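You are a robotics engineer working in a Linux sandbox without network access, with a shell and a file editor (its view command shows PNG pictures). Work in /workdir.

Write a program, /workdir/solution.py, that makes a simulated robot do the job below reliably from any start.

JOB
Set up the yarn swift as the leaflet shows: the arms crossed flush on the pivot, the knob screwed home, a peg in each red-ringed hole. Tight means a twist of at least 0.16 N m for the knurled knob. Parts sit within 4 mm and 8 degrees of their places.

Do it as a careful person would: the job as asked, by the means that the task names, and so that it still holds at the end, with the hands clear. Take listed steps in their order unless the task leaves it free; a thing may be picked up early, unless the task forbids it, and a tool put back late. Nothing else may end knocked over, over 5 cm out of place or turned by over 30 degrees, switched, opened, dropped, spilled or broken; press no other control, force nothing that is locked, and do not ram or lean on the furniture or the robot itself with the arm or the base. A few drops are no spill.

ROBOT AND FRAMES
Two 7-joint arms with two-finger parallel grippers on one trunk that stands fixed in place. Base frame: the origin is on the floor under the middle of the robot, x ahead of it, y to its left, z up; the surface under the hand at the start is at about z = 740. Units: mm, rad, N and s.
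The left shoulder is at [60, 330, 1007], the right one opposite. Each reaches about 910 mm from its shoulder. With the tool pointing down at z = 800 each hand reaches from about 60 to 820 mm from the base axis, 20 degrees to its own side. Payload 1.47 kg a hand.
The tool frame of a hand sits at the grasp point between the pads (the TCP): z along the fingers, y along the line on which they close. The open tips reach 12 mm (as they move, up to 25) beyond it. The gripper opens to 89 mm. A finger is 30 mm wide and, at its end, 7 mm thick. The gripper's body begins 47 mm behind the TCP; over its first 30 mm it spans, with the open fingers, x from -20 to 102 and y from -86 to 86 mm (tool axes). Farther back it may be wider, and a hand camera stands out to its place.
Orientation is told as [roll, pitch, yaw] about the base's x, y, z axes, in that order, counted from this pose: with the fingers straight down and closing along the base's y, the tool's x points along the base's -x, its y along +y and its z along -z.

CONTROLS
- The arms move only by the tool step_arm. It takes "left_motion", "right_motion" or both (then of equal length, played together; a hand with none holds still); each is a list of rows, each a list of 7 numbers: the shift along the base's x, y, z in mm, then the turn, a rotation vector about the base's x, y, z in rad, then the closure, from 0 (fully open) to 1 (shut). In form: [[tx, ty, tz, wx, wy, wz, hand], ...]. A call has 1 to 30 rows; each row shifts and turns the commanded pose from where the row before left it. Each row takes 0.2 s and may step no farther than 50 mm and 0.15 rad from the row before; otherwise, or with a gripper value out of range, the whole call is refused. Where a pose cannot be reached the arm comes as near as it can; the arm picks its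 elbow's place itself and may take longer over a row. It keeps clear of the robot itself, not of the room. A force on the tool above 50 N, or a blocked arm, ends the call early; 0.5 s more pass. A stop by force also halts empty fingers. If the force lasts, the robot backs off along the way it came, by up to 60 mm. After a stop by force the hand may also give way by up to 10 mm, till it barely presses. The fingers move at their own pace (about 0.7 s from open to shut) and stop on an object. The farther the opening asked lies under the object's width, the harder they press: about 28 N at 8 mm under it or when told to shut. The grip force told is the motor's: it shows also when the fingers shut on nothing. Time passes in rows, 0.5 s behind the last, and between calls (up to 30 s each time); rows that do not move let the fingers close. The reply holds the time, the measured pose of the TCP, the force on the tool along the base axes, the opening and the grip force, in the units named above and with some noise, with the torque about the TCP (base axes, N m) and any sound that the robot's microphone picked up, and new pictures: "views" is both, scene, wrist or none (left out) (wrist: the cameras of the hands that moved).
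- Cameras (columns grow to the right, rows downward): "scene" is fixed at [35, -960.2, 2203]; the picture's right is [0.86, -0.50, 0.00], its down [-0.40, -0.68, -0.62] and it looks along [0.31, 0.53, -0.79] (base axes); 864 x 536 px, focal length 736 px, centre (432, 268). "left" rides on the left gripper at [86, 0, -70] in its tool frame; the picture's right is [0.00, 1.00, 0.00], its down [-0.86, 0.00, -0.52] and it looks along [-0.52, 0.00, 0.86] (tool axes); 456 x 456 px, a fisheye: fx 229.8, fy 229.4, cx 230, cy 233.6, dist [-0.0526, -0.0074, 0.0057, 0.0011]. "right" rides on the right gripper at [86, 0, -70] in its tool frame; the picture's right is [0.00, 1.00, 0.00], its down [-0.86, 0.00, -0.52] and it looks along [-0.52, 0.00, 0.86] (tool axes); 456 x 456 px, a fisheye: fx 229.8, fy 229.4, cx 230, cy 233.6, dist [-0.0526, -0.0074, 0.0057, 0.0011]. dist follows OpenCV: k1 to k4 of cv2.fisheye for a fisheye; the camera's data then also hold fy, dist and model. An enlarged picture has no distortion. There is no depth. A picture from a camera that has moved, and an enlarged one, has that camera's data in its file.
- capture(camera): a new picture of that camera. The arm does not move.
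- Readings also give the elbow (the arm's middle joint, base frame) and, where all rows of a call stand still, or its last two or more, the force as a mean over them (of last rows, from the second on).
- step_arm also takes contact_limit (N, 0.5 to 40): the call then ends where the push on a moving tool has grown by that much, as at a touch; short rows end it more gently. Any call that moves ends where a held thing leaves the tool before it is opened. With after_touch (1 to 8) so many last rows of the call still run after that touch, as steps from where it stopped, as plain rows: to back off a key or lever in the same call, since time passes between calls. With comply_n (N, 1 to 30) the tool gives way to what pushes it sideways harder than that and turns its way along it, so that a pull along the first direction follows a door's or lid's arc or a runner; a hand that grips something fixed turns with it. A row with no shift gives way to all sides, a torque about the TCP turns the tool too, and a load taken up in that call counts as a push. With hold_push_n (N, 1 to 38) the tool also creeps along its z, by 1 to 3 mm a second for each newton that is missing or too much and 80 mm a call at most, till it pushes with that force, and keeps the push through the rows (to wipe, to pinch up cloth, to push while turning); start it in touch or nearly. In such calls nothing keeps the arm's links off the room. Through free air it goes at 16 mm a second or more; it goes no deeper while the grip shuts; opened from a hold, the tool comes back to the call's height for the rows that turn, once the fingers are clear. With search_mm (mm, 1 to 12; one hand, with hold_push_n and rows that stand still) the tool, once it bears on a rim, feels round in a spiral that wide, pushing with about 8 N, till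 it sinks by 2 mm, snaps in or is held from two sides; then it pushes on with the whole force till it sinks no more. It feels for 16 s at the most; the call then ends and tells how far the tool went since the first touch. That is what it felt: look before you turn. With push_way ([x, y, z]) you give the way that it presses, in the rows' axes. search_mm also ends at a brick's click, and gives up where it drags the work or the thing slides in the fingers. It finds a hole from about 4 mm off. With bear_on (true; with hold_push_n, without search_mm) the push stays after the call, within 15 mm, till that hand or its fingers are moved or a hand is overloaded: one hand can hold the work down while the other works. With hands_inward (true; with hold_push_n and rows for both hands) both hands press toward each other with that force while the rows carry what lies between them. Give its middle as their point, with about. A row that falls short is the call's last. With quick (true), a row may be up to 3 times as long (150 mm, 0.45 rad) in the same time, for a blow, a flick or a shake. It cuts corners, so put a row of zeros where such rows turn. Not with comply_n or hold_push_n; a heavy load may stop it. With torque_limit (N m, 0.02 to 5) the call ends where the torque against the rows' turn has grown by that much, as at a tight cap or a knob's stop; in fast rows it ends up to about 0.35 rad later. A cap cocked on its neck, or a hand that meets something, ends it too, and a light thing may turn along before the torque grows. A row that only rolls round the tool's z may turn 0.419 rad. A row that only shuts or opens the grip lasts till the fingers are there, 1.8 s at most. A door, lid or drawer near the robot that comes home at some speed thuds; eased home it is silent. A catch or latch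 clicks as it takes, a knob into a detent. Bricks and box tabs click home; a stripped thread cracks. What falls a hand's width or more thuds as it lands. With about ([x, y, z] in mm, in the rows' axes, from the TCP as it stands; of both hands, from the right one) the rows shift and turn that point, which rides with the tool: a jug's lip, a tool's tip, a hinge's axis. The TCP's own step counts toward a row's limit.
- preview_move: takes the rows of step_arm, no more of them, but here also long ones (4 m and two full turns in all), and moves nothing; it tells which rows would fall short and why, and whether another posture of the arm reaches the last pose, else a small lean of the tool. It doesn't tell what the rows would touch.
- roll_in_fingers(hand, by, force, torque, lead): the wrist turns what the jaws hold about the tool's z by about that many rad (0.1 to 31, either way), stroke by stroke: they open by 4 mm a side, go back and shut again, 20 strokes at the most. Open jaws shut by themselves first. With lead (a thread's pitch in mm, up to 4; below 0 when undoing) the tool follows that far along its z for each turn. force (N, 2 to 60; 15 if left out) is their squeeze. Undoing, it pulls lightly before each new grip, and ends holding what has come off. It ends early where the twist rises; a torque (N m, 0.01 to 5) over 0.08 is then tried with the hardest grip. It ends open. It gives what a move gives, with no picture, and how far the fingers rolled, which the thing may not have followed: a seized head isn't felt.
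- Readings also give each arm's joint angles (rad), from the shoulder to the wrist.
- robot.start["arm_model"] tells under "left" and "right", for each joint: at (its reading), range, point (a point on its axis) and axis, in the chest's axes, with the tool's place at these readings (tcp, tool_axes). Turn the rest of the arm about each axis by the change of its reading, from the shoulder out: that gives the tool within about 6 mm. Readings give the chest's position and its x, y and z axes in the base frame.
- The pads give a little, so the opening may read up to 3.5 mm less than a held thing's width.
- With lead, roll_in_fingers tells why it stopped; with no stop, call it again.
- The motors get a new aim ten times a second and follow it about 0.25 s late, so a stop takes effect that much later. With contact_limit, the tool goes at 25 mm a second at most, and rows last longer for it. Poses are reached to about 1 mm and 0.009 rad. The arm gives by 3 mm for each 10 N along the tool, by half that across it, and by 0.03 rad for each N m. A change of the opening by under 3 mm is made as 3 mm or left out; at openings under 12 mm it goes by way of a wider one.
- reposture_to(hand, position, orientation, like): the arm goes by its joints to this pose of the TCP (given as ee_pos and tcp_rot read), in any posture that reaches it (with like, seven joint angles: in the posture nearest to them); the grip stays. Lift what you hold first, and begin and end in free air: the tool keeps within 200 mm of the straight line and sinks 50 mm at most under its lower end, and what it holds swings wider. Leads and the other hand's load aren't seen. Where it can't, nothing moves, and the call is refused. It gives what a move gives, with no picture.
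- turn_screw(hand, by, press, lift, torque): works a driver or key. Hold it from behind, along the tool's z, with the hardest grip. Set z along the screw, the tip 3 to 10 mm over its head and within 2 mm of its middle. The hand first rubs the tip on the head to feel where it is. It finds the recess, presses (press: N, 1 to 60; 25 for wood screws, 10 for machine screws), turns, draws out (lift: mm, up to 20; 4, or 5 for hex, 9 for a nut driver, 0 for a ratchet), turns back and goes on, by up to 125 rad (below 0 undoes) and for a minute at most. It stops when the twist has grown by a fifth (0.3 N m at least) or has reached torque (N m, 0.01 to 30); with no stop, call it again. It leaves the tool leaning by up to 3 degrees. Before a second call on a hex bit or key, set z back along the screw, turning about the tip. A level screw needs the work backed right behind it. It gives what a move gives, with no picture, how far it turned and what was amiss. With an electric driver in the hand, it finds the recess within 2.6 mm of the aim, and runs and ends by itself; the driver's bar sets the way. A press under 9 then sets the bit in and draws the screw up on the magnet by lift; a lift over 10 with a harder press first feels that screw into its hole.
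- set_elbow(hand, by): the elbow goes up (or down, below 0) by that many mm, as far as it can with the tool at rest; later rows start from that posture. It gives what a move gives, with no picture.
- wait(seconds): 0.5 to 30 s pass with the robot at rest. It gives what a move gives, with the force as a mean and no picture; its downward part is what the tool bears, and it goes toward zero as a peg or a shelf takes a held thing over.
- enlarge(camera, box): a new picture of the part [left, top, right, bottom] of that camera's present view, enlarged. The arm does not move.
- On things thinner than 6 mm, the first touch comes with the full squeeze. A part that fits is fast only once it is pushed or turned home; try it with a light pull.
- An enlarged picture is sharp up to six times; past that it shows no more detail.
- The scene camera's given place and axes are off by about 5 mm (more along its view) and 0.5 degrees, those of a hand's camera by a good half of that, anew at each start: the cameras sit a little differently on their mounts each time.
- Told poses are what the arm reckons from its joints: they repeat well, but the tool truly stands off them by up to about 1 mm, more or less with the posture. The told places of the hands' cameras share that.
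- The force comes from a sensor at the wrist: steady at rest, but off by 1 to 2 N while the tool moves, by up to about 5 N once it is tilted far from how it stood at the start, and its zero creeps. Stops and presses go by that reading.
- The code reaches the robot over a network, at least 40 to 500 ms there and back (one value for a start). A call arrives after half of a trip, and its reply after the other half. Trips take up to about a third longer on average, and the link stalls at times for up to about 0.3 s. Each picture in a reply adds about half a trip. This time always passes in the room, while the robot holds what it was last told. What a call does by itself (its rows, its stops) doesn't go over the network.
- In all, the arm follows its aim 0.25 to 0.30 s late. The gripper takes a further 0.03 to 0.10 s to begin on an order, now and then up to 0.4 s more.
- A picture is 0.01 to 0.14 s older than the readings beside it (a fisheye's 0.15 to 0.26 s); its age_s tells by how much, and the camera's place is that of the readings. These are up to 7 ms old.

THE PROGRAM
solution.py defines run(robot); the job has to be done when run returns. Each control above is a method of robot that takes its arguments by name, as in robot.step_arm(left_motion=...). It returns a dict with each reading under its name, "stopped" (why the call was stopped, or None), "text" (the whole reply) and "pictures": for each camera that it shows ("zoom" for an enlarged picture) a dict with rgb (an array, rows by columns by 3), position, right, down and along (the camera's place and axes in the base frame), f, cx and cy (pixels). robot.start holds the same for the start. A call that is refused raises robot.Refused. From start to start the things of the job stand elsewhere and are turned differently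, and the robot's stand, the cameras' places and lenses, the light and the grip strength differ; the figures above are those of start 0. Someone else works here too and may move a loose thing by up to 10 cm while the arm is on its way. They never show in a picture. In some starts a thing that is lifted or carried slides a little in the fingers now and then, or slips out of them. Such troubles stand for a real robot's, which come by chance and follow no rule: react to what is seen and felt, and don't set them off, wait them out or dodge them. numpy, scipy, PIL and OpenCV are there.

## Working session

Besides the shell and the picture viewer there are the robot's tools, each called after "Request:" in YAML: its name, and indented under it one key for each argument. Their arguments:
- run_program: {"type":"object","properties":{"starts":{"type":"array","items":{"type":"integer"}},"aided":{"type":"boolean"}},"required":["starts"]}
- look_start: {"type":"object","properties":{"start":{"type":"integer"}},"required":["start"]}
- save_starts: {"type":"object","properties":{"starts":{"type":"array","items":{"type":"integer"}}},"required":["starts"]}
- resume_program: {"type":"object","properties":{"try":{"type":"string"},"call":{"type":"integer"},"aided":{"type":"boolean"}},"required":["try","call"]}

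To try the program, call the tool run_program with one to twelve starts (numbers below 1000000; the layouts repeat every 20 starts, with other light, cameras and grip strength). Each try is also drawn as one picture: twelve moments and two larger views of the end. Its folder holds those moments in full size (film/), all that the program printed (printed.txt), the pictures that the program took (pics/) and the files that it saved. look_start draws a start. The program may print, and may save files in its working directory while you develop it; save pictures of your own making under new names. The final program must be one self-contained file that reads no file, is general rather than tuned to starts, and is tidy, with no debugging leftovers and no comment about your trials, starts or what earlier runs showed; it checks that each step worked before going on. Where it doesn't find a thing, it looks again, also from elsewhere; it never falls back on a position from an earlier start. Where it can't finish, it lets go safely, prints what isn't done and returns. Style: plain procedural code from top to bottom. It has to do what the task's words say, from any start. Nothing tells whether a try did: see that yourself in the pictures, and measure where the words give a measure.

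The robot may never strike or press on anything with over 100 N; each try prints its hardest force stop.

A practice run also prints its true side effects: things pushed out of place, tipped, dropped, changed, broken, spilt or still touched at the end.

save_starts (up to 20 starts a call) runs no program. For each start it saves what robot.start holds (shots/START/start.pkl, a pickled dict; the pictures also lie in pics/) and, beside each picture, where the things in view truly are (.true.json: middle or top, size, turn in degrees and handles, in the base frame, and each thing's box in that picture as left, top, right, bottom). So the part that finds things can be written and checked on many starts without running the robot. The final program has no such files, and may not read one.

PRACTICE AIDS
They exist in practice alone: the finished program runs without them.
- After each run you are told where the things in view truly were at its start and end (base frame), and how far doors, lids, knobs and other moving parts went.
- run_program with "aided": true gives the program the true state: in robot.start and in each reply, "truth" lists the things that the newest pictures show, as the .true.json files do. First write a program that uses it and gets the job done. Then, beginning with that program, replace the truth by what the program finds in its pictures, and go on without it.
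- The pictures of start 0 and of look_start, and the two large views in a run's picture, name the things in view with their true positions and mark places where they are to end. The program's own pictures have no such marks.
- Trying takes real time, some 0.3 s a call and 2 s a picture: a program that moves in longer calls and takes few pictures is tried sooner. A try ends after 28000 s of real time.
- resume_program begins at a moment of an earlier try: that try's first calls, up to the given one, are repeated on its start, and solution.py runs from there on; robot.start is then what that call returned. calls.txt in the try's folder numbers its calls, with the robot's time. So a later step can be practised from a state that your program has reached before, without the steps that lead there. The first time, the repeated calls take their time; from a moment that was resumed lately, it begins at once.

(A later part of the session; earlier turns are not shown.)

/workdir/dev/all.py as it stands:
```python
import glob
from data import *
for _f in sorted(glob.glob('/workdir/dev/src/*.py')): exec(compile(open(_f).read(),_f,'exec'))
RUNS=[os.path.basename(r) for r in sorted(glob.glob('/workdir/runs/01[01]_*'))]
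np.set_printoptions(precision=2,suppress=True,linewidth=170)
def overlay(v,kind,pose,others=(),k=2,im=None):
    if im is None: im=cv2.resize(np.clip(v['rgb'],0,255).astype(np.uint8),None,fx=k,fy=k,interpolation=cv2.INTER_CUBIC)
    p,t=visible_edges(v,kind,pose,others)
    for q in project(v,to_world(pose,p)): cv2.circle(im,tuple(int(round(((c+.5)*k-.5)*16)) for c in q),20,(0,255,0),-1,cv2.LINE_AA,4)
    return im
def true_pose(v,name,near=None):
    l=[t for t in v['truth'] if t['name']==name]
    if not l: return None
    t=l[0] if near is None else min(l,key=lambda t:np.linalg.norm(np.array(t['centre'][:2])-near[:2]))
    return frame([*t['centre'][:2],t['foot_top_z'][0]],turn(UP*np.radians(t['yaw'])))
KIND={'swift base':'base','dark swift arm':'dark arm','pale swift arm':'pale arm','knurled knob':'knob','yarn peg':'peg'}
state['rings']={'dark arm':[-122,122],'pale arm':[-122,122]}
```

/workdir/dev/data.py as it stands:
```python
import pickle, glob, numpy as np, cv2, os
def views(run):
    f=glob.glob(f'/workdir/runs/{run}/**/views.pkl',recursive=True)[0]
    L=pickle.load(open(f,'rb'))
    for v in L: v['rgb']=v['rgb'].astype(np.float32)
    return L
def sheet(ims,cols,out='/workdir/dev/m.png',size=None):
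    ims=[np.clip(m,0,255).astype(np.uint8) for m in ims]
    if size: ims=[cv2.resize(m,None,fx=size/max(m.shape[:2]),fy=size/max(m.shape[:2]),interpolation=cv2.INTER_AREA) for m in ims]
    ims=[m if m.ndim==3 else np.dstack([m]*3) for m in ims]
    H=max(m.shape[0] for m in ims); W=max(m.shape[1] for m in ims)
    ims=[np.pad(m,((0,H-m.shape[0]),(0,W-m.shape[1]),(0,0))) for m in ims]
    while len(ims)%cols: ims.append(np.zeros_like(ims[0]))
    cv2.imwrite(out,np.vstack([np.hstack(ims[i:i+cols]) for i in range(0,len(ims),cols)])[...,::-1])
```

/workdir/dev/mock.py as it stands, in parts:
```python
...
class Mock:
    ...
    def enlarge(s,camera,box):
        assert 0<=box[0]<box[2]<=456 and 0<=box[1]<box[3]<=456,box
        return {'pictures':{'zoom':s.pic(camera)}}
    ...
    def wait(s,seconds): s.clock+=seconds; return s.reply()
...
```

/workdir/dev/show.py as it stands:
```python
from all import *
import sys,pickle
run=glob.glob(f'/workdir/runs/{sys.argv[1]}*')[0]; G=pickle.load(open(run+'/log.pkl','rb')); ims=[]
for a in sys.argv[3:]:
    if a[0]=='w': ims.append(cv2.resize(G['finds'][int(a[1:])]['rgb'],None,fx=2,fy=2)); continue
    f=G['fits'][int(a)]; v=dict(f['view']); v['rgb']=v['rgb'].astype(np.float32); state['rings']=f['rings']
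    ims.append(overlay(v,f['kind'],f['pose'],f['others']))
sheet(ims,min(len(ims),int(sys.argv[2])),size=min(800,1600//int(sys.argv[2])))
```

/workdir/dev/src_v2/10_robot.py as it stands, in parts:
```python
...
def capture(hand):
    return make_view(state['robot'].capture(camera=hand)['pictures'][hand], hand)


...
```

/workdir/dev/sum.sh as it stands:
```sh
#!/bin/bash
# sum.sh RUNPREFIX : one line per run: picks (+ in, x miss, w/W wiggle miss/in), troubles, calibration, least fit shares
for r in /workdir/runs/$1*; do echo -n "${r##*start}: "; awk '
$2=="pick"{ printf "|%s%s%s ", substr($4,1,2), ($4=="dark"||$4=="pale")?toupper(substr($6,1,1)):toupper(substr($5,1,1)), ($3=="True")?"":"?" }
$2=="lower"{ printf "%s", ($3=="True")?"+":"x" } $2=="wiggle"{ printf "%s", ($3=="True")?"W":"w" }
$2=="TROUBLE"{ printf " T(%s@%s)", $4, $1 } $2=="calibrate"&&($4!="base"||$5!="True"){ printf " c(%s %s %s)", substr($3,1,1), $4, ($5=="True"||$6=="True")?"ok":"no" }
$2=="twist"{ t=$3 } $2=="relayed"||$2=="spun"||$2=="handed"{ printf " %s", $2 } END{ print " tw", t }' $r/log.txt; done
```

Request:
run_program:
  starts: [200,202,203,204,206,207,208,209,210,211,212,214]

```text
start 200: the program ran to its end; ended at 606 s after 292 calls; force stops 0; side effects: none; picture: runs/041_start200/film.png
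truly, at the start (base frame, mm): swift base middle [557.0, -120.0, 781.0], turned 3.0 degrees; dark swift arm middle [579.0, 132.0, 749.0], turned -173.0 degrees; pale swift arm middle [622.0, 231.0, 749.0], turned 1.0 degrees; yarn peg middle [430.0, -342.0, 800.0], turned -88.0 degrees; yarn peg middle [481.0, -341.0, 800.0], turned -88.0 degrees; yarn peg middle [533.0, -339.0, 800.0], turned -88.0 degrees; yarn peg middle [585.0, -337.0, 800.0], turned -88.0 degrees; knurled knob middle [695.0, -364.0, 751.0], turned 166.0 degrees; peg holder middle [507.0, -340.0, 750.0], turned -88.0 degrees; knob nut middle [408.0, 338.0, 752.0], turned -90.0 degrees; knob nut middle [408.0, 400.0, 752.0], turned -90.0 degrees; basket hoop middle [568.0, 380.0, 747.0], turned 0.0 degrees
truly, at the end (base frame, mm): swift base middle [556.0, -121.0, 781.0], turned 3.0 degrees; dark swift arm middle [557.0, -121.0, 799.0], turned 53.0 degrees; pale swift arm middle [557.0, -121.0, 799.0], turned -36.0 degrees; yarn peg middle [484.0, -219.0, 848.0], turned -124.0 degrees; yarn peg middle [655.0, -193.0, 848.0], turned -35.0 degrees; yarn peg middle [458.0, -49.0, 848.0], turned -35.0 degrees; yarn peg middle [630.0, -23.0, 848.0], turned -126.0 degrees; knurled knob middle [556.0, -121.0, 820.0], turned 155.0 degrees; felt carrot middle [413.0, 719.0, 798.0], turned -90.0 degrees; felt carrot middle [413.0, 775.0, 798.0], turned -90.0 degrees; basket handle middle [413.0, 560.0, 757.0], turned -90.0 degrees; carrot holder middle [413.0, 775.0, 750.0], turned -90.0 degrees; knob nut middle [408.0, 400.0, 752.0], turned -90.0 degrees; yellow picket middle [512.0, 774.0, 791.0], turned -90.0 degrees; basket base middle [563.0, 585.0, 816.0], turned -90.0 degrees; yellow picket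 middle [556.0, 774.0, 791.0], turned -90.0 degrees
Trouble: the fingers did not close on the knob.
The yarn swift is set up.

start 202: the program ran to its end; ended at 563 s after 325 calls; force stops 0; side effects: none; picture: runs/041_start202/film.png
truly, at the start (base frame, mm): swift base middle [461.0, -2.0, 781.0], turned 8.0 degrees; dark swift arm middle [530.0, 259.0, 749.0], turned -176.0 degrees; pale swift arm middle [497.0, 163.0, 749.0], turned 11.0 degrees; yarn peg middle [314.0, -159.0, 800.0], turned -125.0 degrees; yarn peg middle [356.0, -189.0, 800.0], turned -125.0 degrees; yarn peg middle [399.0, -219.0, 800.0], turned -125.0 degrees; yarn peg middle [441.0, -249.0, 800.0], turned -125.0 degrees; knurled knob middle [645.0, -211.0, 751.0], turned -24.0 degrees; peg holder middle [377.0, -204.0, 750.0], turned -125.0 degrees; knob nut middle [358.0, 438.0, 752.0], turned -90.0 degrees; leaflet middle [827.0, -12.0, 873.0], turned -89.0 degrees; basket hoop middle [518.0, 480.0, 747.0], turned 0.0 degrees
truly, at the end (base frame, mm): swift base middle [461.0, -2.0, 781.0], turned 8.0 degrees; dark swift arm middle [461.0, -3.0, 799.0], turned 165.0 degrees; pale swift arm middle [461.0, -3.0, 799.0], turned 75.0 degrees; yarn peg middle [314.0, -159.0, 800.0], turned -125.0 degrees; yarn peg middle [356.0, -189.0, 800.0], turned -125.0 degrees; yarn peg middle [399.0, -219.0, 800.0], turned -125.0 degrees; yarn peg middle [441.0, -249.0, 800.0], turned -125.0 degrees; knurled knob middle [680.0, -264.0, 756.0], turned -13.0 degrees; basket handle middle [363.0, 660.0, 757.0], turned -90.0 degrees; felt carrot middle [363.0, 819.0, 798.0], turned -90.0 degrees; knob nut middle [358.0, 500.0, 752.0], turned -90.0 degrees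; knob nut middle [358.0, 438.0, 752.0], turned -90.0 degrees; felt carrot middle [363.0, 875.0, 798.0], turned -90.0 degrees; basket base middle [513.0, 685.0, 816.0], turned -90.0 degrees; carrot holder middle [363.0, 875.0, 750.0], turned -90.0 degrees; yellow picket middle [462.0, 874.0, 791.0], turned -90.0 degrees
Trouble: the fingers did not close on the knob.
Trouble: the knob slipped out of the fingers.
Trouble: the knob is not where it was seen.
Trouble: the knob is not where it was seen.
Trouble: the knob is not where it was seen.
Trouble: the knob is not where it was seen.
Giving up: still in trouble after 6 attempts.
Not done: 4 peg not in place, 1 knob not in place, the knob not tightened.

start 203: the program ran to its end; ended at 521 s after 246 calls; force stops 0; side effects: none; picture: runs/041_start203/film.png
truly, at the start (base frame, mm): swift base middle [337.0, 72.0, 781.0], turned 126.0 degrees; dark swift arm middle [471.0, 244.0, 749.0], turned -2.0 degrees; pale swift arm middle [473.0, 342.0, 749.0], turned -9.0 degrees; yarn peg middle [343.0, -200.0, 800.0], turned -79.0 degrees; yarn peg middle [394.0, -190.0, 800.0], turned -79.0 degrees; yarn peg middle [445.0, -180.0, 800.0], turned -79.0 degrees; yarn peg middle [497.0, -170.0, 800.0], turned -79.0 degrees; knurled knob middle [583.0, -85.0, 751.0], turned -77.0 degrees; peg holder middle [420.0, -185.0, 750.0], turned -79.0 degrees; knob nut middle [358.0, 438.0, 752.0], turned -90.0 degrees; basket hoop middle [518.0, 480.0, 747.0], turned 0.0 degrees; knob nut middle [358.0, 500.0, 752.0], turned -90.0 degrees; leaflet middle [747.0, -21.0, 873.0], turned -87.0 degrees
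truly, at the end (base frame, mm): swift base middle [337.0, 72.0, 781.0], turned 126.0 degrees; dark swift arm middle [337.0, 71.0, 799.0], turned -52.0 degrees; pale swift arm middle [337.0, 71.0, 799.0], turned 38.0 degrees; yarn peg middle [413.0, -25.0, 848.0], turned -71.0 degrees; yarn peg middle [241.0, -4.0, 848.0], turned 34.0 degrees; yarn peg middle [433.0, 146.0, 848.0], turned 33.0 degrees; yarn peg middle [262.0, 167.0, 848.0], turned -56.0 degrees; knurled knob middle [337.0, 72.0, 820.0], turned -57.0 degrees; basket handle middle [363.0, 660.0, 757.0], turned -90.0 degrees; knob nut middle [358.0, 500.0, 752.0], turned -90.0 degrees; knob nut middle [358.0, 438.0, 752.0], turned -90.0 degrees; basket base middle [513.0, 685.0, 816.0], turned -90.0 degrees; carrot holder middle [363.0, 875.0, 750.0], turned -90.0 degrees; basket hoop middle [518.0, 480.0, 747.0], turned 0.0 degrees
The yarn swift is set up.

start 204: the program ran to its end; ended at 562 s after 242 calls; force stops 0; side effects: none; picture: runs/041_start204/film.png
truly, at the start (base frame, mm): swift base middle [475.0, -150.0, 781.0], turned -53.0 degrees; dark swift arm middle [505.0, 112.0, 749.0], turned 4.0 degrees; pale swift arm middle [561.0, 213.0, 749.0], turned -4.0 degrees; yarn peg middle [316.0, -364.0, 800.0], turned -91.0 degrees; yarn peg middle [368.0, -364.0, 800.0], turned -91.0 degrees; yarn peg middle [420.0, -365.0, 800.0], turned -91.0 degrees; yarn peg middle [472.0, -365.0, 800.0], turned -91.0 degrees; knurled knob middle [562.0, -322.0, 751.0], turned 92.0 degrees; peg holder middle [394.0, -364.0, 750.0], turned -91.0 degrees
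truly, at the end (base frame, mm): swift base middle [475.0, -150.0, 781.0], turned -53.0 degrees; dark swift arm middle [475.0, -151.0, 799.0], turned -127.0 degrees; pale swift arm middle [475.0, -150.0, 799.0], turned -37.0 degrees; yarn peg middle [401.0, -248.0, 848.0], turned -127.0 degrees; yarn peg middle [572.0, -224.0, 848.0], turned -38.0 degrees; yarn peg middle [378.0, -76.0, 848.0], turned -38.0 degrees; yarn peg middle [549.0, -53.0, 848.0], turned -128.0 degrees; knurled knob middle [475.0, -150.0, 820.0], turned 95.0 degrees; felt carrot middle [363.0, 775.0, 798.0], turned -90.0 degrees; carrot holder middle [363.0, 775.0, 750.0], turned -90.0 degrees; yellow picket middle [462.0, 774.0, 791.0], turned -90.0 degrees; basket base middle [513.0, 585.0, 816.0], turned -90.0 degrees; yellow picket middle [506.0, 774.0, 791.0], turned -90.0 degrees; peg holder middle [394.0, -364.0, 750.0], turned -91.0 degrees; knob nut middle [358.0, 338.0, 752.0], turned -90.0 degrees; lilac picket middle [550.0, 774.0, 791.0], turned -90.0 degrees
The yarn swift is set up.

start 206: the program ran to its end; ended at 502 s after 254 calls; force stops 0; side effects: none; picture: runs/041_start206/film.png
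truly, at the start (base frame, mm): swift base middle [596.0, 72.0, 781.0], turned 162.0 degrees; dark swift arm middle [655.0, 244.0, 749.0], turned -8.0 degrees; pale swift arm middle [740.0, 385.0, 749.0], turned 174.0 degrees; yarn peg middle [499.0, -137.0, 800.0], turned -81.0 degrees; yarn peg middle [550.0, -129.0, 800.0], turned -81.0 degrees; yarn peg middle [602.0, -121.0, 800.0], turned -81.0 degrees; yarn peg middle [653.0, -113.0, 800.0], turned -81.0 degrees; knurled knob middle [758.0, -197.0, 751.0], turned 6.0 degrees; peg holder middle [576.0, -125.0, 750.0], turned -81.0 degrees; knob nut middle [508.0, 488.0, 752.0], turned -90.0 degrees
truly, at the end (base frame, mm): swift base middle [596.0, 72.0, 781.0], turned 162.0 degrees; dark swift arm middle [596.0, 72.0, 799.0], turned -45.0 degrees; pale swift arm middle [596.0, 73.0, 799.0], turned -135.0 degrees; yarn peg middle [683.0, 159.0, 848.0], turned -127.0 degrees; yarn peg middle [511.0, 160.0, 848.0], turned -36.0 degrees; yarn peg middle [510.0, -14.0, 848.0], turned -141.0 degrees; yarn peg middle [682.0, -14.0, 848.0], turned -51.0 degrees; knurled knob middle [596.0, 72.0, 820.0], turned 29.0 degrees; knob nut middle [508.0, 550.0, 752.0], turned -90.0 degrees; basket handle middle [513.0, 710.0, 757.0], turned -90.0 degrees; knob nut middle [508.0, 488.0, 752.0], turned -90.0 degrees
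The yarn swift is set up.

start 207: the program ran to its end; ended at 498 s after 250 calls; force stops 0; side effects: none; picture: runs/041_start207/film.png
truly, at the start (base frame, mm): swift base middle [646.0, -89.0, 781.0], turned -30.0 degrees; dark swift arm middle [572.0, 131.0, 749.0], turned 1.0 degrees; pale swift arm middle [553.0, 211.0, 749.0], turned 4.0 degrees; yarn peg middle [464.0, -275.0, 800.0], turned -102.0 degrees; yarn peg middle [515.0, -286.0, 800.0], turned -102.0 degrees; yarn peg middle [566.0, -297.0, 800.0], turned -102.0 degrees; yarn peg middle [616.0, -308.0, 800.0], turned -102.0 degrees; knurled knob middle [698.0, -281.0, 751.0], turned 80.0 degrees; peg holder middle [540.0, -291.0, 750.0], turned -102.0 degrees; knob nut middle [458.0, 338.0, 752.0], turned -90.0 degrees
truly, at the end (base frame, mm): swift base middle [646.0, -89.0, 781.0], turned -30.0 degrees; dark swift arm middle [646.0, -89.0, 799.0], turned 46.0 degrees; pale swift arm middle [646.0, -89.0, 799.0], turned -45.0 degrees; yarn peg middle [731.0, -2.0, 848.0], turned -116.0 degrees; yarn peg middle [561.0, -176.0, 848.0], turned -147.0 degrees; yarn peg middle [732.0, -175.0, 848.0], turned -42.0 degrees; yarn peg middle [559.0, -4.0, 848.0], turned -43.0 degrees; knurled knob middle [646.0, -89.0, 820.0], turned 118.0 degrees; felt carrot middle [463.0, 719.0, 798.0], turned -90.0 degrees; felt carrot middle [463.0, 775.0, 798.0], turned -90.0 degrees; basket handle middle [463.0, 560.0, 757.0], turned -90.0 degrees; carrot holder middle [463.0, 775.0, 750.0], turned -90.0 degrees; knob nut middle [458.0, 400.0, 752.0], turned -90.0 degrees; yellow picket middle [562.0, 774.0, 791.0], turned -90.0 degrees
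The yarn swift is set up.

start 208: the program ran to its end; ended at 549 s after 301 calls; force stops 0; side effects: none; picture: runs/041_start208/film.png
truly, at the start (base frame, mm): swift base middle [449.0, -82.0, 781.0], turned -59.0 degrees; dark swift arm middle [462.0, 193.0, 749.0], turned 1.0 degrees; pale swift arm middle [521.0, 281.0, 749.0], turned 6.0 degrees; yarn peg middle [359.0, -309.0, 800.0], turned -81.0 degrees; yarn peg middle [411.0, -301.0, 800.0], turned -81.0 degrees; yarn peg middle [462.0, -293.0, 800.0], turned -81.0 degrees; yarn peg middle [513.0, -285.0, 800.0], turned -81.0 degrees; knurled knob middle [604.0, -104.0, 751.0], turned -163.0 degrees; peg holder middle [436.0, -297.0, 750.0], turned -81.0 degrees
truly, at the end (base frame, mm): swift base middle [449.0, -82.0, 781.0], turned -59.0 degrees; dark swift arm middle [449.0, -81.0, 799.0], turned 46.0 degrees; pale swift arm middle [449.0, -82.0, 799.0], turned -45.0 degrees; yarn peg middle [364.0, -168.0, 848.0], turned -125.0 degrees; yarn peg middle [536.0, -168.0, 848.0], turned -35.0 degrees; yarn peg middle [362.0, 4.0, 848.0], turned -51.0 degrees; yarn peg middle [535.0, 6.0, 848.0], turned -125.0 degrees; knurled knob middle [449.0, -82.0, 820.0], turned -114.0 degrees; felt carrot middle [363.0, 769.0, 798.0], turned -90.0 degrees; basket handle middle [363.0, 610.0, 757.0], turned -90.0 degrees; felt carrot middle [363.0, 825.0, 798.0], turned -90.0 degrees; knob nut middle [358.0, 450.0, 752.0], turned -90.0 degrees; carrot holder middle [363.0, 825.0, 750.0], turned -90.0 degrees; knob nut middle [358.0, 388.0, 752.0], turned -90.0 degrees; yellow picket middle [462.0, 824.0, 791.0], turned -90.0 degrees; basket base middle [513.0, 635.0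, 816.0], turned -90.0 degrees
Trouble: the fingers did not close on the knob.
The yarn swift is set up.

start 209: the program ran to its end; ended at 532 s after 258 calls; force stops 0; side effects: none; picture: runs/041_start209/film.png
truly, at the start (base frame, mm): swift base middle [541.0, -70.0, 781.0], turned -153.0 degrees; dark swift arm middle [480.0, 116.0, 749.0], turned -5.0 degrees; pale swift arm middle [644.0, 290.0, 749.0], turned 1.0 degrees; yarn peg middle [429.0, -281.0, 800.0], turned -81.0 degrees; yarn peg middle [480.0, -273.0, 800.0], turned -81.0 degrees; yarn peg middle [532.0, -265.0, 800.0], turned -81.0 degrees; yarn peg middle [583.0, -258.0, 800.0], turned -81.0 degrees; knurled knob middle [348.0, -174.0, 751.0], turned 86.0 degrees; peg holder middle [506.0, -269.0, 750.0], turned -81.0 degrees
truly, at the end (base frame, mm): swift base middle [541.0, -70.0, 781.0], turned -153.0 degrees; dark swift arm middle [542.0, -70.0, 799.0], turned 45.0 degrees; pale swift arm middle [542.0, -70.0, 799.0], turned -44.0 degrees; yarn peg middle [628.0, 17.0, 848.0], turned -98.0 degrees; yarn peg middle [456.0, -157.0, 848.0], turned -126.0 degrees; yarn peg middle [629.0, -155.0, 848.0], turned -36.0 degrees; yarn peg middle [455.0, 15.0, 848.0], turned -52.0 degrees; knurled knob middle [541.0, -70.0, 820.0], turned 95.0 degrees; felt carrot middle [363.0, 769.0, 798.0], turned -90.0 degrees; basket handle middle [363.0, 610.0, 757.0], turned -90.0 degrees; knob nut middle [358.0, 450.0, 752.0], turned -90.0 degrees; carrot holder middle [363.0, 825.0, 750.0], turned -90.0 degrees; knob nut middle [358.0, 388.0, 752.0], turned -90.0 degrees; basket base middle [513.0, 635.0, 816.0], turned -90.0 degrees
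The yarn swift is set up.

start 210: the program ran to its end; ended at 520 s after 261 calls; force stops 0; side effects: none; picture: runs/041_start210/film.png
truly, at the start (base frame, mm): swift base middle [595.0, 38.0, 781.0], turned -128.0 degrees; dark swift arm middle [592.0, 251.0, 749.0], turned -3.0 degrees; pale swift arm middle [567.0, 337.0, 749.0], turned -171.0 degrees; yarn peg middle [515.0, -154.0, 800.0], turned -91.0 degrees; yarn peg middle [567.0, -154.0, 800.0], turned -91.0 degrees; yarn peg middle [619.0, -155.0, 800.0], turned -91.0 degrees; yarn peg middle [671.0, -155.0, 800.0], turned -91.0 degrees; knurled knob middle [750.0, -189.0, 751.0], turned -126.0 degrees; knob nut middle [458.0, 438.0, 752.0], turned -90.0 degrees; knob nut middle [458.0, 500.0, 752.0], turned -90.0 degrees
truly, at the end (base frame, mm): swift base middle [596.0, 38.0, 781.0], turned -128.0 degrees; dark swift arm middle [596.0, 38.0, 799.0], turned 46.0 degrees; pale swift arm middle [596.0, 38.0, 799.0], turned 135.0 degrees; yarn peg middle [682.0, 125.0, 848.0], turned -125.0 degrees; yarn peg middle [510.0, 124.0, 848.0], turned -46.0 degrees; yarn peg middle [512.0, -49.0, 848.0], turned -146.0 degrees; yarn peg middle [683.0, -48.0, 848.0], turned -45.0 degrees; knurled knob middle [596.0, 38.0, 820.0], turned -101.0 degrees; basket handle middle [463.0, 660.0, 757.0], turned -90.0 degrees; knob nut middle [458.0, 500.0, 752.0], turned -90.0 degrees; felt carrot middle [463.0, 819.0, 798.0], turned -90.0 degrees; knob nut middle [458.0, 438.0, 752.0], turned -90.0 degrees; felt carrot middle [463.0, 875.0, 798.0], turned -90.0 degrees
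The yarn swift is set up.

start 211: the program ran to its end; ended at 489 s after 264 calls; force stops 0; side effects: none; picture: runs/041_start211/film.png
truly, at the start (base frame, mm): swift base middle [578.0, 55.0, 781.0], turned 64.0 degrees; dark swift arm middle [514.0, 208.0, 749.0], turned -4.0 degrees; pale swift arm middle [670.0, 379.0, 749.0], turned 162.0 degrees; yarn peg middle [483.0, -97.0, 800.0], turned -90.0 degrees; yarn peg middle [535.0, -97.0, 800.0], turned -90.0 degrees; yarn peg middle [587.0, -97.0, 800.0], turned -90.0 degrees; yarn peg middle [639.0, -97.0, 800.0], turned -90.0 degrees; knurled knob middle [656.0, -171.0, 751.0], turned -16.0 degrees; peg holder middle [561.0, -97.0, 750.0], turned -90.0 degrees; knob nut middle [408.0, 488.0, 752.0], turned -90.0 degrees; knob nut middle [408.0, 550.0, 752.0], turned -90.0 degrees
truly, at the end (base frame, mm): swift base middle [578.0, 55.0, 781.0], turned 64.0 degrees; dark swift arm middle [578.0, 54.0, 799.0], turned 38.0 degrees; pale swift arm middle [578.0, 54.0, 799.0], turned 128.0 degrees; yarn peg middle [674.0, 129.0, 848.0], turned -143.0 degrees; yarn peg middle [482.0, -21.0, 848.0], turned -98.0 degrees; yarn peg middle [503.0, 151.0, 848.0], turned -53.0 degrees; yarn peg middle [653.0, -42.0, 848.0], turned -83.0 degrees; knurled knob middle [578.0, 55.0, 820.0], turned -29.0 degrees; knob nut middle [408.0, 550.0, 752.0], turned -90.0 degrees; basket handle middle [413.0, 710.0, 757.0], turned -90.0 degrees; knob nut middle [408.0, 488.0, 752.0], turned -90.0 degrees; felt carrot middle [413.0, 869.0, 798.0], turned -90.0 degrees; felt carrot middle [413.0, 925.0, 798.0], turned -90.0 degrees
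The yarn swift is set up.

start 212: the program ran to its end; ended at 483 s after 265 calls; force stops 0; side effects: none; picture: runs/041_start212/film.png
truly, at the start (base frame, mm): swift base middle [548.0, 367.0, 781.0], turned -159.0 degrees; dark swift arm middle [301.0, 635.0, 749.0], turned -144.0 degrees; pale swift arm middle [447.0, 550.0, 749.0], turned 39.0 degrees; yarn peg middle [614.0, 215.0, 800.0], turned -48.0 degrees; yarn peg middle [653.0, 250.0, 800.0], turned -48.0 degrees; yarn peg middle [691.0, 285.0, 800.0], turned -48.0 degrees; yarn peg middle [730.0, 319.0, 800.0], turned -48.0 degrees; knurled knob middle [630.0, 504.0, 751.0], turned 40.0 degrees
truly, at the end (base frame, mm): swift base middle [548.0, 367.0, 781.0], turned -159.0 degrees; dark swift arm middle [549.0, 368.0, 799.0], turned -173.0 degrees; pale swift arm middle [549.0, 367.0, 799.0], turned -83.0 degrees; yarn peg middle [534.0, 488.0, 848.0], turned -71.0 degrees; yarn peg middle [427.0, 353.0, 848.0], turned -176.0 degrees; yarn peg middle [670.0, 382.0, 848.0], turned -161.0 degrees; yarn peg middle [564.0, 246.0, 848.0], turned -52.0 degrees; knurled knob middle [548.0, 367.0, 820.0], turned 41.0 degrees; knob nut middle [120.0, 669.0, 752.0], turned -45.0 degrees; knob nut middle [76.0, 713.0, 752.0], turned -45.0 degrees; basket hoop middle [203.0, 812.0, 747.0], turned 45.0 degrees
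The yarn swift is set up.

start 214: the program ran to its end; ended at 553 s after 238 calls; force stops 0; side effects: none; picture: runs/041_start214/film.png
truly, at the start (base frame, mm): swift base middle [641.0, -174.0, 781.0], turned 118.0 degrees; dark swift arm middle [583.0, 0.0, 749.0], turned -9.0 degrees; pale swift arm middle [557.0, 148.0, 749.0], turned -1.0 degrees; yarn peg middle [563.0, -397.0, 800.0], turned -74.0 degrees; yarn peg middle [613.0, -383.0, 800.0], turned -74.0 degrees; yarn peg middle [663.0, -369.0, 800.0], turned -74.0 degrees; yarn peg middle [713.0, -354.0, 800.0], turned -74.0 degrees; knurled knob middle [780.0, -394.0, 751.0], turned 0.0 degrees; peg holder middle [638.0, -376.0, 750.0], turned -74.0 degrees; knob nut middle [458.0, 288.0, 752.0], turned -90.0 degrees; knob nut middle [458.0, 350.0, 752.0], turned -90.0 degrees
truly, at the end (base frame, mm): swift base middle [641.0, -174.0, 781.0], turned 118.0 degrees; dark swift arm middle [641.0, -174.0, 799.0], turned 45.0 degrees; pale swift arm middle [641.0, -174.0, 799.0], turned -44.0 degrees; yarn peg middle [555.0, -260.0, 848.0], turned -103.0 degrees; yarn peg middle [553.0, -89.0, 848.0], turned -56.0 degrees; yarn peg middle [728.0, -260.0, 848.0], turned -9.0 degrees; yarn peg middle [728.0, -88.0, 848.0], turned -79.0 degrees; knurled knob middle [641.0, -174.0, 820.0], turned 24.0 degrees; felt carrot middle [463.0, 669.0, 798.0], turned -90.0 degrees; felt carrot middle [463.0, 725.0, 798.0], turned -90.0 degrees; basket handle middle [463.0, 510.0, 757.0], turned -90.0 degrees; carrot holder middle [463.0, 725.0, 750.0], turned -90.0 degrees; yellow picket middle [562.0, 724.0, 791.0], turned -90.0 degrees
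The yarn swift is set up.
```

```bash
cd /workdir/dev; ./sum.sh 041; for s in 200 202 208; do echo == $s; grep -B8 -A1 "did not close" ../runs/041_start$s/log.txt | cut -c1-200; done
```

```text
200: |daL +|paL xW T(grip@205s)|knR +|peR +|peR +|peR +|peR + tw 0.25
202: |daL +|paR + T(grip@167s)|knR  T(go@232s) T(pick_up@289s) T(pick_up@349s) T(pick_up@409s) T(pick_up@553s) tw 
203: |daL +|paL xW|knL +|peR +|peR +|peR +|peR + tw 0.22
204: |daL +|paL xW|knR +|peR +|peR +|peR +|peR + tw 0.23
206: |daL xW|paL xW|knR +|peL +|peL +|peR +|peR + tw 0.25
207: |daR +|paR +|knR +|peL +|peR +|peR +|peR + tw 0.24
208: |daR +|paL + T(grip@174s)|knR +|peR +|peR +|peR +|peR + tw 0.28
209: |daR +|paL xW|knL +|peL +|peR +|peR +|peR + tw 0.24
210: |daL +|paL xW|knR +|peL +|peR +|peR +|peR + tw 0.24
211: |daL xW|paL +|knR +|peR +|peL +|peL +|peR + tw 0.24
212: |daL +|paL xwxwxW|knL +|peL +|peL +|peL +|peL + tw 0.25
214: |daR +|paR xW|knR +|peR +|peR +|peR +|peR + tw 0.25
== 200
171s  stop left stopped in row 4 (left hand): the force on the tool changed by as much [523.1, -95.3, 824.9]
171s  lower False at [0.1, 0.27, 9.56] F [-0.1, 0.6, -0.1]
178s  wiggle True at [-0.2, -0.13, 0.96] F [-2.7, 2.3, 2.3]
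182s  fit 13 pale arm  0.93 d [1.59, -0.65, -0.0] [-0.18, 0.33, 0.28] at [555.86, -120.77, 790.0]
182s sits pale arm True
193s  fit 14 knob  0.72 d [5.92, 0.84, -0.12] [0.01, -0.09, 0.0] at [694.94, -364.15, 739.88]
193s  fit 15 knob  0.72 d [0.03, -0.01, 0.04] [0.02, -0.08, 0.0] at [694.99, -364.16, 739.91]
201s  steer [0.69, 0.17, -0.06]
205s TROUBLE in grip the fingers did not close on the knob [695.2, -363.6, 766.6]
250s  find cross 0 views to 23 [(0.84, 557, -119)]
== 202
150s  steer [0.28, -0.36, -0.36]
153s  stop right stopped in row 10 (right hand): the force on the tool changed by as mu [450.0, -44.5, 816.5]
153s  lower True at [-0.0, -0.15, 0.09] F [0.7, 0.2, -0.5]
156s  fit 13 pale arm  0.94 d [1.65, 0.05, -0.16] [-0.16, 0.17, -0.22] at [460.73, -4.45, 789.84]
156s sits pale arm True
160s  fit 14 knob  0.65 d [7.15, -3.39, 0.03] [0.14, -0.01, 0.0] at [645.16, -212.35, 740.03]
160s  fit 15 knob  0.65 d [0.02, 0.03, 0.04] [0.12, -0.01, 0.0] at [645.18, -212.29, 740.07]
163s  steer [0.63, 0.11, 0.37]
167s TROUBLE in grip the fingers did not close on the knob [644.1, -212.1, 767.3]
205s  find cross 0 views to 23 [(0.87, 464, -2)]
== 208
151s  steer [0.05, 0.18, -0.52]
153s  stop left stopped in row 11 (left hand): the force on the tool changed by as muc [418.9, -52.1, 816.7]
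153s  lower True at [0.58, -0.27, -0.04] F [0.0, 0.4, 0.8]
157s  fit 13 pale arm  0.87 d [0.23, -0.41, -0.15] [0.4, 0.06, -0.18] at [449.35, -81.85, 789.85]
157s sits pale arm True
168s  fit 14 knob  0.66 d [2.23, 0.46, 0.23] [0.12, -0.13, 0.0] at [604.26, -103.51, 740.23]
168s  fit 15 knob  0.67 d [0.05, 0.04, 0.08] [0.11, -0.1, -0.0] at [604.34, -103.44, 740.31]
170s  steer [0.07, 0.34, 0.14]
174s TROUBLE in grip the fingers did not close on the knob [604.0, -102.8, 768.2]
213s  find cross 0 views to 23 [(0.87, 452, -80)]
```

```bash
cd /workdir/dev; awk '/slipped out/{f=1} f' ../runs/041_start202/log.txt | grep -v " fit " | grep -v "find peg\|find leaflet\|find cross" | cut -c1-220 | head -50
```

```text
232s TROUBLE in go the knob slipped out of the fingers [664.8, -256.0, 800.2]
269s  find knob 0 views to 36 [(0.97, 680, -263), (0.5, 731, -620)]
269s survey 13 [464.0, -2.0] [('peg', False, 443, -248, 747), ('peg', False, 398, -218, 747), ('peg', False, 314, -158, 747), ('peg', False, 356, -188, 747), ('knob', True, 680, -263, 740)]
285s examined knob True [686.35, -273.11, 759.69] up [0.39, -0.78, -0.49]
289s TROUBLE in pick_up the knob is not where it was seen [674.2, -259.5, 820.3]
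329s  find knob 0 views to 49 [(0.97, 680, -263), (0.54, 734, -623)]
329s  find knob 15 views to 49 [(0.77, 683, -263), (0.53, 731, -620)]
329s  find perched knob 68 views to 49 [(0.1, 440, -71), (0.09, 449, -38)]
329s survey 13 [464.0, -2.0] [('peg', False, 443, -248, 747), ('peg', False, 314, -158, 747), ('peg', False, 398, -218, 747), ('peg', False, 356, -188, 747), ('knob', True, 680, -263, 740)]
343s examined knob True [683.83, -274.09, 760.62] up [-0.13, -0.8, -0.58]
349s TROUBLE in pick_up the knob is not where it was seen [675.9, -258.6, 819.8]
389s  find knob 0 views to 62 [(0.96, 680, -263), (0.52, 734, -623)]
389s  find knob 15 views to 62 [(0.76, 683, -263), (0.51, 731, -620)]
389s  find perched knob 68 views to 62 [(0.09, 479, 58), (0.09, 449, -38)]
389s survey 13 [464.0, -2.0] [('peg', False, 443, -248, 747), ('peg', False, 314, -158, 747), ('peg', False, 398, -218, 747), ('peg', False, 356, -188, 747), ('knob', True, 680, -263, 740)]
404s examined knob True [683.99, -273.98, 760.5] up [-0.13, -0.81, -0.58]
409s TROUBLE in pick_up the knob is not where it was seen [676.4, -258.8, 821.5]
448s  find knob 0 views to 75 [(0.97, 680, -263), (0.65, 215, 592)]
448s  find knob 15 views to 75 [(0.76, 680, -263), (0.56, 230, 565)]
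448s  find perched knob 68 views to 75 [(0.1, 449, -41), (0.09, 482, 73)]
485s  find knob 0 views to 85 [(0.96, 680, -263), (0.74, 170, 652)]
485s  find knob 15 views to 85 [(0.73, 680, -263), (0.48, 731, -620)]
485s  find perched knob 68 views to 85 [(0.1, 443, -80), (0.09, 452, -35)]
521s  find knob 0 views to 95 [(0.96, 680, -263), (0.54, 731, -620)]
521s  find knob 15 views to 95 [(0.68, 680, -263), (0.48, 731, -620)]
521s  find perched knob 68 views to 95 [(0.1, 452, -35), (0.1, 482, 73)]
521s  find knob 0 views to 95 [(0.96, 680, -263), (0.54, 731, -620)]
521s  find knob 15 views to 95 [(0.68, 680, -263), (0.48, 731, -620)]
521s  find perched knob 68 views to 95 [(0.1, 452, -35), (0.1, 482, 73)]
521s survey 33 [464.0, -2.0] [('peg', False, 440, -248, 747), ('peg', False, 398, -218, 747), ('peg', False, 356, -188, 747), ('peg', False, 314, -158, 747), ('knob', True, 680, -263, 740)]
549s examined knob True [686.29, -273.06, 760.67] up [0.39, -0.78, -0.49]
553s TROUBLE in pick_up the knob is not where it was seen [673.4, -259.2, 820.8]
```

```bash
cd /workdir/dev; head -5 ../runs/041_start202/calls.txt | cut -c1-300; grep -n " fit " ../runs/041_start202/log.txt | awk '$1 ~ /:28[0-9]s/' | cut -c1-200; python - <<'EOF'
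import glob,re
# widths read at knob picks in recent runs
w=[]
for f in sorted(glob.glob('/workdir/runs/0[34]*/log.txt')):
    for l in open(f):
        m=re.search(r'pick True (\w+ ?\w*) (left|right) lean (\(.*?\)) w ([\d.]+) F ([\d.]+)',l)
        if m and m[1]=='knob': w.append((f.split('/')[3],m[3],m[4],m[5]))
print(w)
EOF
```

```text
1 6.6 s step_arm
2 8.9 s step_arm
3 15.5 s step_arm
4 17.8 s step_arm
5 19.1 s set_elbow
90:285s  fit 33 knob  0.41 d [0.24, -0.99, 2.28] [-0.4, 2.8, -0.0] at [679.5, -264.1, 742.3]
91:285s  fit 34 knob  0.46 d [1.18, -0.42, 6.28] [-1.24, 9.12, 0.0] at [678.8, -263.75, 746.47]
92:285s  fit 35 knob  0.4 d [-1.04, 0.84, -0.72] [3.81, -11.08, 0.0] at [681.84, -264.83, 763.41]
93:285s  fit 36 knob  0.3 d [-0.55, 1.99, 0.03] [-12.06, -7.12, 0.0] at [681.3, -249.97, 755.56]
94:285s  fit 37 knob  0.5 d [-0.77, -1.53, 1.13] [-37.15, -9.14, -0.0] at [671.94, -257.09, 746.84]
95:285s  fit 38 knob  0.31 d [-3.29, 1.2, -0.12] [4.57, 6.03, 0.0] at [668.14, -256.57, 762.11]
96:285s  fit 39 knob  0.35 d [2.24, -0.3, -0.24] [-6.83, -0.16, 0.0] at [666.37, -265.08, 754.41]
97:285s  fit 40 knob  0.41 d [6.04, 3.61, -3.6] [-2.93, -9.33, 0.0] at [666.26, -272.98, 747.94]
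98:285s  fit 41 knob  0.39 d [0.09, -0.94, -1.1] [23.23, -3.32, 0.0] at [671.87, -273.73, 751.93]
99:285s  fit 42 knob  0.59 d [-1.5, 5.29, -1.66] [-37.22, -23.31, 0.0] at [684.02, -273.96, 760.23]
100:285s  fit 43 knob  0.59 d [-4.3, 2.6, -0.7] [-19.99, -24.87, 0.0] at [686.35, -273.11, 759.69]
101:285s  fit 44 knob  0.32 d [-4.52, 1.0, 0.28] [-3.02, 0.21, -0.0] at [690.38, -271.42, 752.64]
102:285s  fit 45 knob  0.41 d [-4.04, -1.49, 0.64] [-3.17, 9.38, -0.0] at [692.64, -265.31, 750.21]
103:285s  fit 46 knob  0.37 d [-2.67, -2.77, 0.89] [2.06, -7.46, -0.0] at [691.59, -258.13, 754.96]
104:285s  fit 47 knob  0.34 d [-1.42, -1.71, 2.48] [5.18, -11.73, -0.0] at [686.7, -254.57, 757.2]
105:285s  fit 48 knob  0.59 d [-0.01, 0.02, -0.0] [-0.13, -0.13, 0.0] at [686.35, -273.1, 759.71]
107:289s  fit 49 knob  0.26 d [0.86, 1.48, 0.91] [0.04, -0.02, -0.0] at [687.18, -271.89, 758.42]
108:289s  fit 50 knob  0.25 d [0.53, -2.81, -1.78] [0.04, 0.01, -0.0] at [686.73, -272.57, 761.67]
[('033_start1004', '(0, 0)', '33.4', '27.6'), ('033_start1005', '(0, 0)', '33.6', '28.0'), ('033_start1013', '(0, 0)', '33.7', '27.6'), ('033_start1016', '(0.2, 0)', '33.8', '28.5'), ('033_start1017', '(-0.6, 0)', '33.6', '21.6'), ('033_start1035', '(0, 0)', '33.3', '27.7'), ('033_start1054', '(0.2, 0)', '33.7', '24.6'), ('033_start1057', '(0.8, 0)', '34.0', '23.1'), ('033_start1057', '(0, 0)', '33.6', '22.6'), ('033_start1058', '(-0.3, 0)', '33.9', '28.1'), ('033_start1058', '(0.2, 0)', '33.9', '28.0'), ('033_start1063', '(0, 0)', '33.6', '27.9'), ('033_start1065', '(0, 0)', '33.6', '27.6'), ('033_start1085', '(0, 0)', '33.5', '27.4'), ('037_start101', '(0, 0)', '34.0', '27.7'), ('037_start102', '(0, 0)', '33.9', '25.2'), ('037_start103', '(0, 0)', '34.0', '28.2'), ('037_start104', '(0, 0)', '33.6',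 '28.2'), ('037_start105', '(0, 0)', '33.6', '27.9'), ('037_start106', '(0.2, 0)', '33.7', '27.8'), ('037_start107', '(0, 0)', '33.6', '27.9'), ('037_start108', '(0, 0)', '34.0', '28.1'), ('037_start109', '(0, 0)', '33.7', '28.5'), ('037_start110', '(0.2, 0)', '33.9', '28.1'), ('037_start111', '(0, 0)', '33.7', '27.7'), ('037_start114', '(0.4, 0)', '33.6', '20.2'), ('040_start112', '(0, 0)', '34.0', '27.8'), ('040_start113', '(-0.3, 0)', '33.6', '27.5'), ('040_start115', '(0.1, 0)', '33.1', '25.9'), ('040_start116', '(0.1, 0)', '33.2', '24.6'), ('040_start117', '(0, 0)', '33.5', '27.8'), ('040_start117', '(0, 0)', '33.5', '28.0'), ('040_start117', '(0, 0)', '33.5', '28.5'), ('040_start118', '(-0.3, 0)', '34.0', '27.9'), ('040_start119', '(0.2, 0)', '33.5', '27.7'), ('040_start120', '(0, 0)', '33.7', '28.1'), ('040_start121', '(0, 0)', '33.7', '27.3'), ('040_start125', '(0, 0)', '33.6', '25.8'), ('040_start134', '(0.1, 0)', '34.0', '27.7'), ('040_start134', '(0.8, 0)', '33.7', '27.9'), ('040_start137', '(0, 0)', '33.5', '24.0'), ('040_start137', '(0, 0)', '33.5', '24.1'), ('041_start200', '(0, 0)', '33.6', '28.1'), ('041_start202', '(0, 0)', '33.6', '28.2'), ('041_start203', '(0, 0)', '33.7', '27.9'), ('041_start204', '(0, 0)', '33.6', '28.0'), ('041_start206', '(0.2, 0)', '33.6', '19.6'), ('041_start207', '(0, 0)', '33.6', '27.4'), ('041_start208', '(0, 0)', '33.5', '27.5'), ('041_start209', '(0, 0)', '33.6', '28.0'), ('041_start210', '(0.1, 0)', '33.6', '28.3'), ('041_start211', '(0, 0)', '33.4', '20.8'), ('041_start212', '(0, 0)', '33.9', '27.7'), ('041_start214', '(0.1, 0)', '34.0', '28.0')]
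```

```bash
cd /workdir/dev; python show.py 041_start202 4 33 43 49 14; awk '$2>160 && $2<178' ../runs/041_start208/calls.txt; awk '$2>156 && $2<170' ../runs/041_start202/calls.txt
```

```text
82 162.1 s step_arm
83 163.4 s set_elbow
84 168.2 s step_arm
85 168.4 s enlarge
86 169.8 s step_arm
87 172.1 s step_arm
88 173.8 s step_arm
89 175.4 s step_arm
90 177.2 s step_arm
82 156.3 s step_arm
83 156.4 s enlarge
84 160.3 s step_arm
85 160.4 s enlarge
86 161.9 s step_arm
87 162.9 s step_arm
88 165.2 s step_arm
89 166.8 s step_arm
90 168.5 s step_arm
```

View /workdir/dev/m.png

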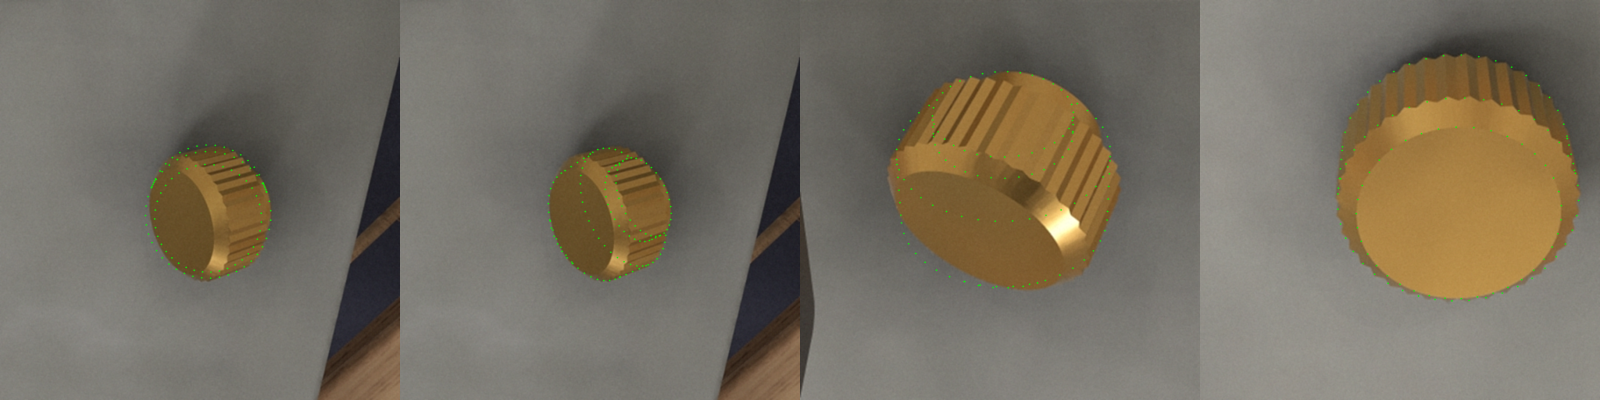

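```bash
cd /workdir; cat > solution.py <<'EOF'
def run(robot):
    print(robot.start['text'][:900])
    for _ in range(2):
        r = robot.wait(seconds=0.5)
        print(r['right_width'], r['right_gripper_force'], r['right_wrist_force'], r['right_torque'])
    robot.capture(camera='right')
    robot.enlarge(camera='right', box=[160,230,300,370])
EOF
cat dev/all.py
```

```text
import glob
from data import *
for _f in sorted(glob.glob('/workdir/dev/src/*.py')): exec(compile(open(_f).read(),_f,'exec'))
RUNS=[os.path.basename(r) for r in sorted(glob.glob('/workdir/runs/01[01]_*'))]
np.set_printoptions(precision=2,suppress=True,linewidth=170)
def overlay(v,kind,pose,others=(),k=2,im=None):
    if im is None: im=cv2.resize(np.clip(v['rgb'],0,255).astype(np.uint8),None,fx=k,fy=k,interpolation=cv2.INTER_CUBIC)
    p,t=visible_edges(v,kind,pose,others)
    for q in project(v,to_world(pose,p)): cv2.circle(im,tuple(int(round(((c+.5)*k-.5)*16)) for c in q),20,(0,255,0),-1,cv2.LINE_AA,4)
    return im
def true_pose(v,name,near=None):
    l=[t for t in v['truth'] if t['name']==name]
    if not l: return None
    t=l[0] if near is None else min(l,key=lambda t:np.linalg.norm(np.array(t['centre'][:2])-near[:2]))
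    return frame([*t['centre'][:2],t['foot_top_z'][0]],turn(UP*np.radians(t['yaw'])))
KIND={'swift base':'base','dark swift arm':'dark arm','pale swift arm':'pale arm','knurled knob':'knob','yarn peg':'peg'}
state['rings']={'dark arm':[-122,122],'pale arm':[-122,122]}
```

Request:
resume_program:
  try: "041_start208"
  call: 88

```text
start 208: the program ran to its end; ended at 176 s after 4 calls; force stops 0; side effects: none; picture: runs/042_start208/film.png
truly, at the start (base frame, mm): swift base middle [449.0, -82.0, 781.0], turned -59.0 degrees; dark swift arm middle [462.0, 193.0, 749.0], turned 1.0 degrees; pale swift arm middle [521.0, 281.0, 749.0], turned 6.0 degrees; yarn peg middle [359.0, -309.0, 800.0], turned -81.0 degrees; yarn peg middle [411.0, -301.0, 800.0], turned -81.0 degrees; yarn peg middle [462.0, -293.0, 800.0], turned -81.0 degrees; yarn peg middle [513.0, -285.0, 800.0], turned -81.0 degrees; knurled knob middle [604.0, -104.0, 751.0], turned -163.0 degrees; peg holder middle [436.0, -297.0, 750.0], turned -81.0 degrees
truly, at the end (base frame, mm): swift base middle [449.0, -82.0, 781.0], turned -59.0 degrees; dark swift arm middle [449.0, -82.0, 799.0], turned 46.0 degrees; pale swift arm middle [449.0, -82.0, 799.0], turned -44.0 degrees; yarn peg middle [359.0, -309.0, 800.0], turned -81.0 degrees; yarn peg middle [411.0, -301.0, 800.0], turned -81.0 degrees; yarn peg middle [462.0, -293.0, 800.0], turned -81.0 degrees; yarn peg middle [513.0, -285.0, 800.0], turned -81.0 degrees; knurled knob middle [573.0, -53.0, 751.0], turned -165.0 degrees; leaflet middle [809.0, -79.0, 873.0], turned -92.0 degrees; peg holder middle [436.0, -297.0, 750.0], turned -81.0 degrees; felt carrot middle [363.0, 769.0, 798.0],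 turned -90.0 degrees; basket handle middle [363.0, 610.0, 757.0], turned -90.0 degrees; knob nut middle [358.0, 450.0, 752.0], turned -90.0 degrees; carrot holder middle [363.0, 825.0, 750.0], turned -90.0 degrees; knob nut middle [358.0, 388.0, 752.0], turned -90.0 degrees; yellow picket middle [462.0, 824.0, 791.0], turned -90.0 degrees
clock: 173.8
left_ee_pos: [243.9, 616.5, 1059.1]
left_tcp_rot: [0.0, 0.002, -2.14]
left_wrist_force: [0.0, 0.2, 0.3]
left_mean force: [0.16, 0.13, 0.26]
left_torque: [-0.02, 0.0, 0.02]
left_width: 49.1
left_gripper_force: 0.1
left_joint angles: [-3.053, 0.745, 2.381, 2.196, -0.489, 1.538, 0.499]
left_elbow: [-106.9, 380.9, 1248.0]
right_ee_pos: [604.0, -102.9, 768.2]
right_tcp_rot: [-0.007, 0.005, -2.618]
right_wrist_force: [0.6, -0.1, -0.7]
right_mean force: [0.64, -0.1, -0.44]
right_torque: [0.01, 0.09, 0.01]
right_width: 0.0
right_gripper_force: 20.7
right_joint angles: [-2.162, -0.806, 2.431, 1.689, 0.66, 0.894, -0.531]
right_elbow: [222.0, -151.1, 1181.0]
right joints allow a turn about the tool's z of: [3.84, -2.793]
chest position: [0.1, 0.1, 1006.9]
chest axes: [[1.0, 0.0, 0.0], [0.0, 1.0, 0.0], [0.0, 0.0, 1.0]]
0.0 20.8 [0.7, -0.2, -0.6] [0.02, 0.09, 0.0]
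0.0 20.7 [0.7, 0.0, -0.4] [-0.01, 0.1, 0.01]
```

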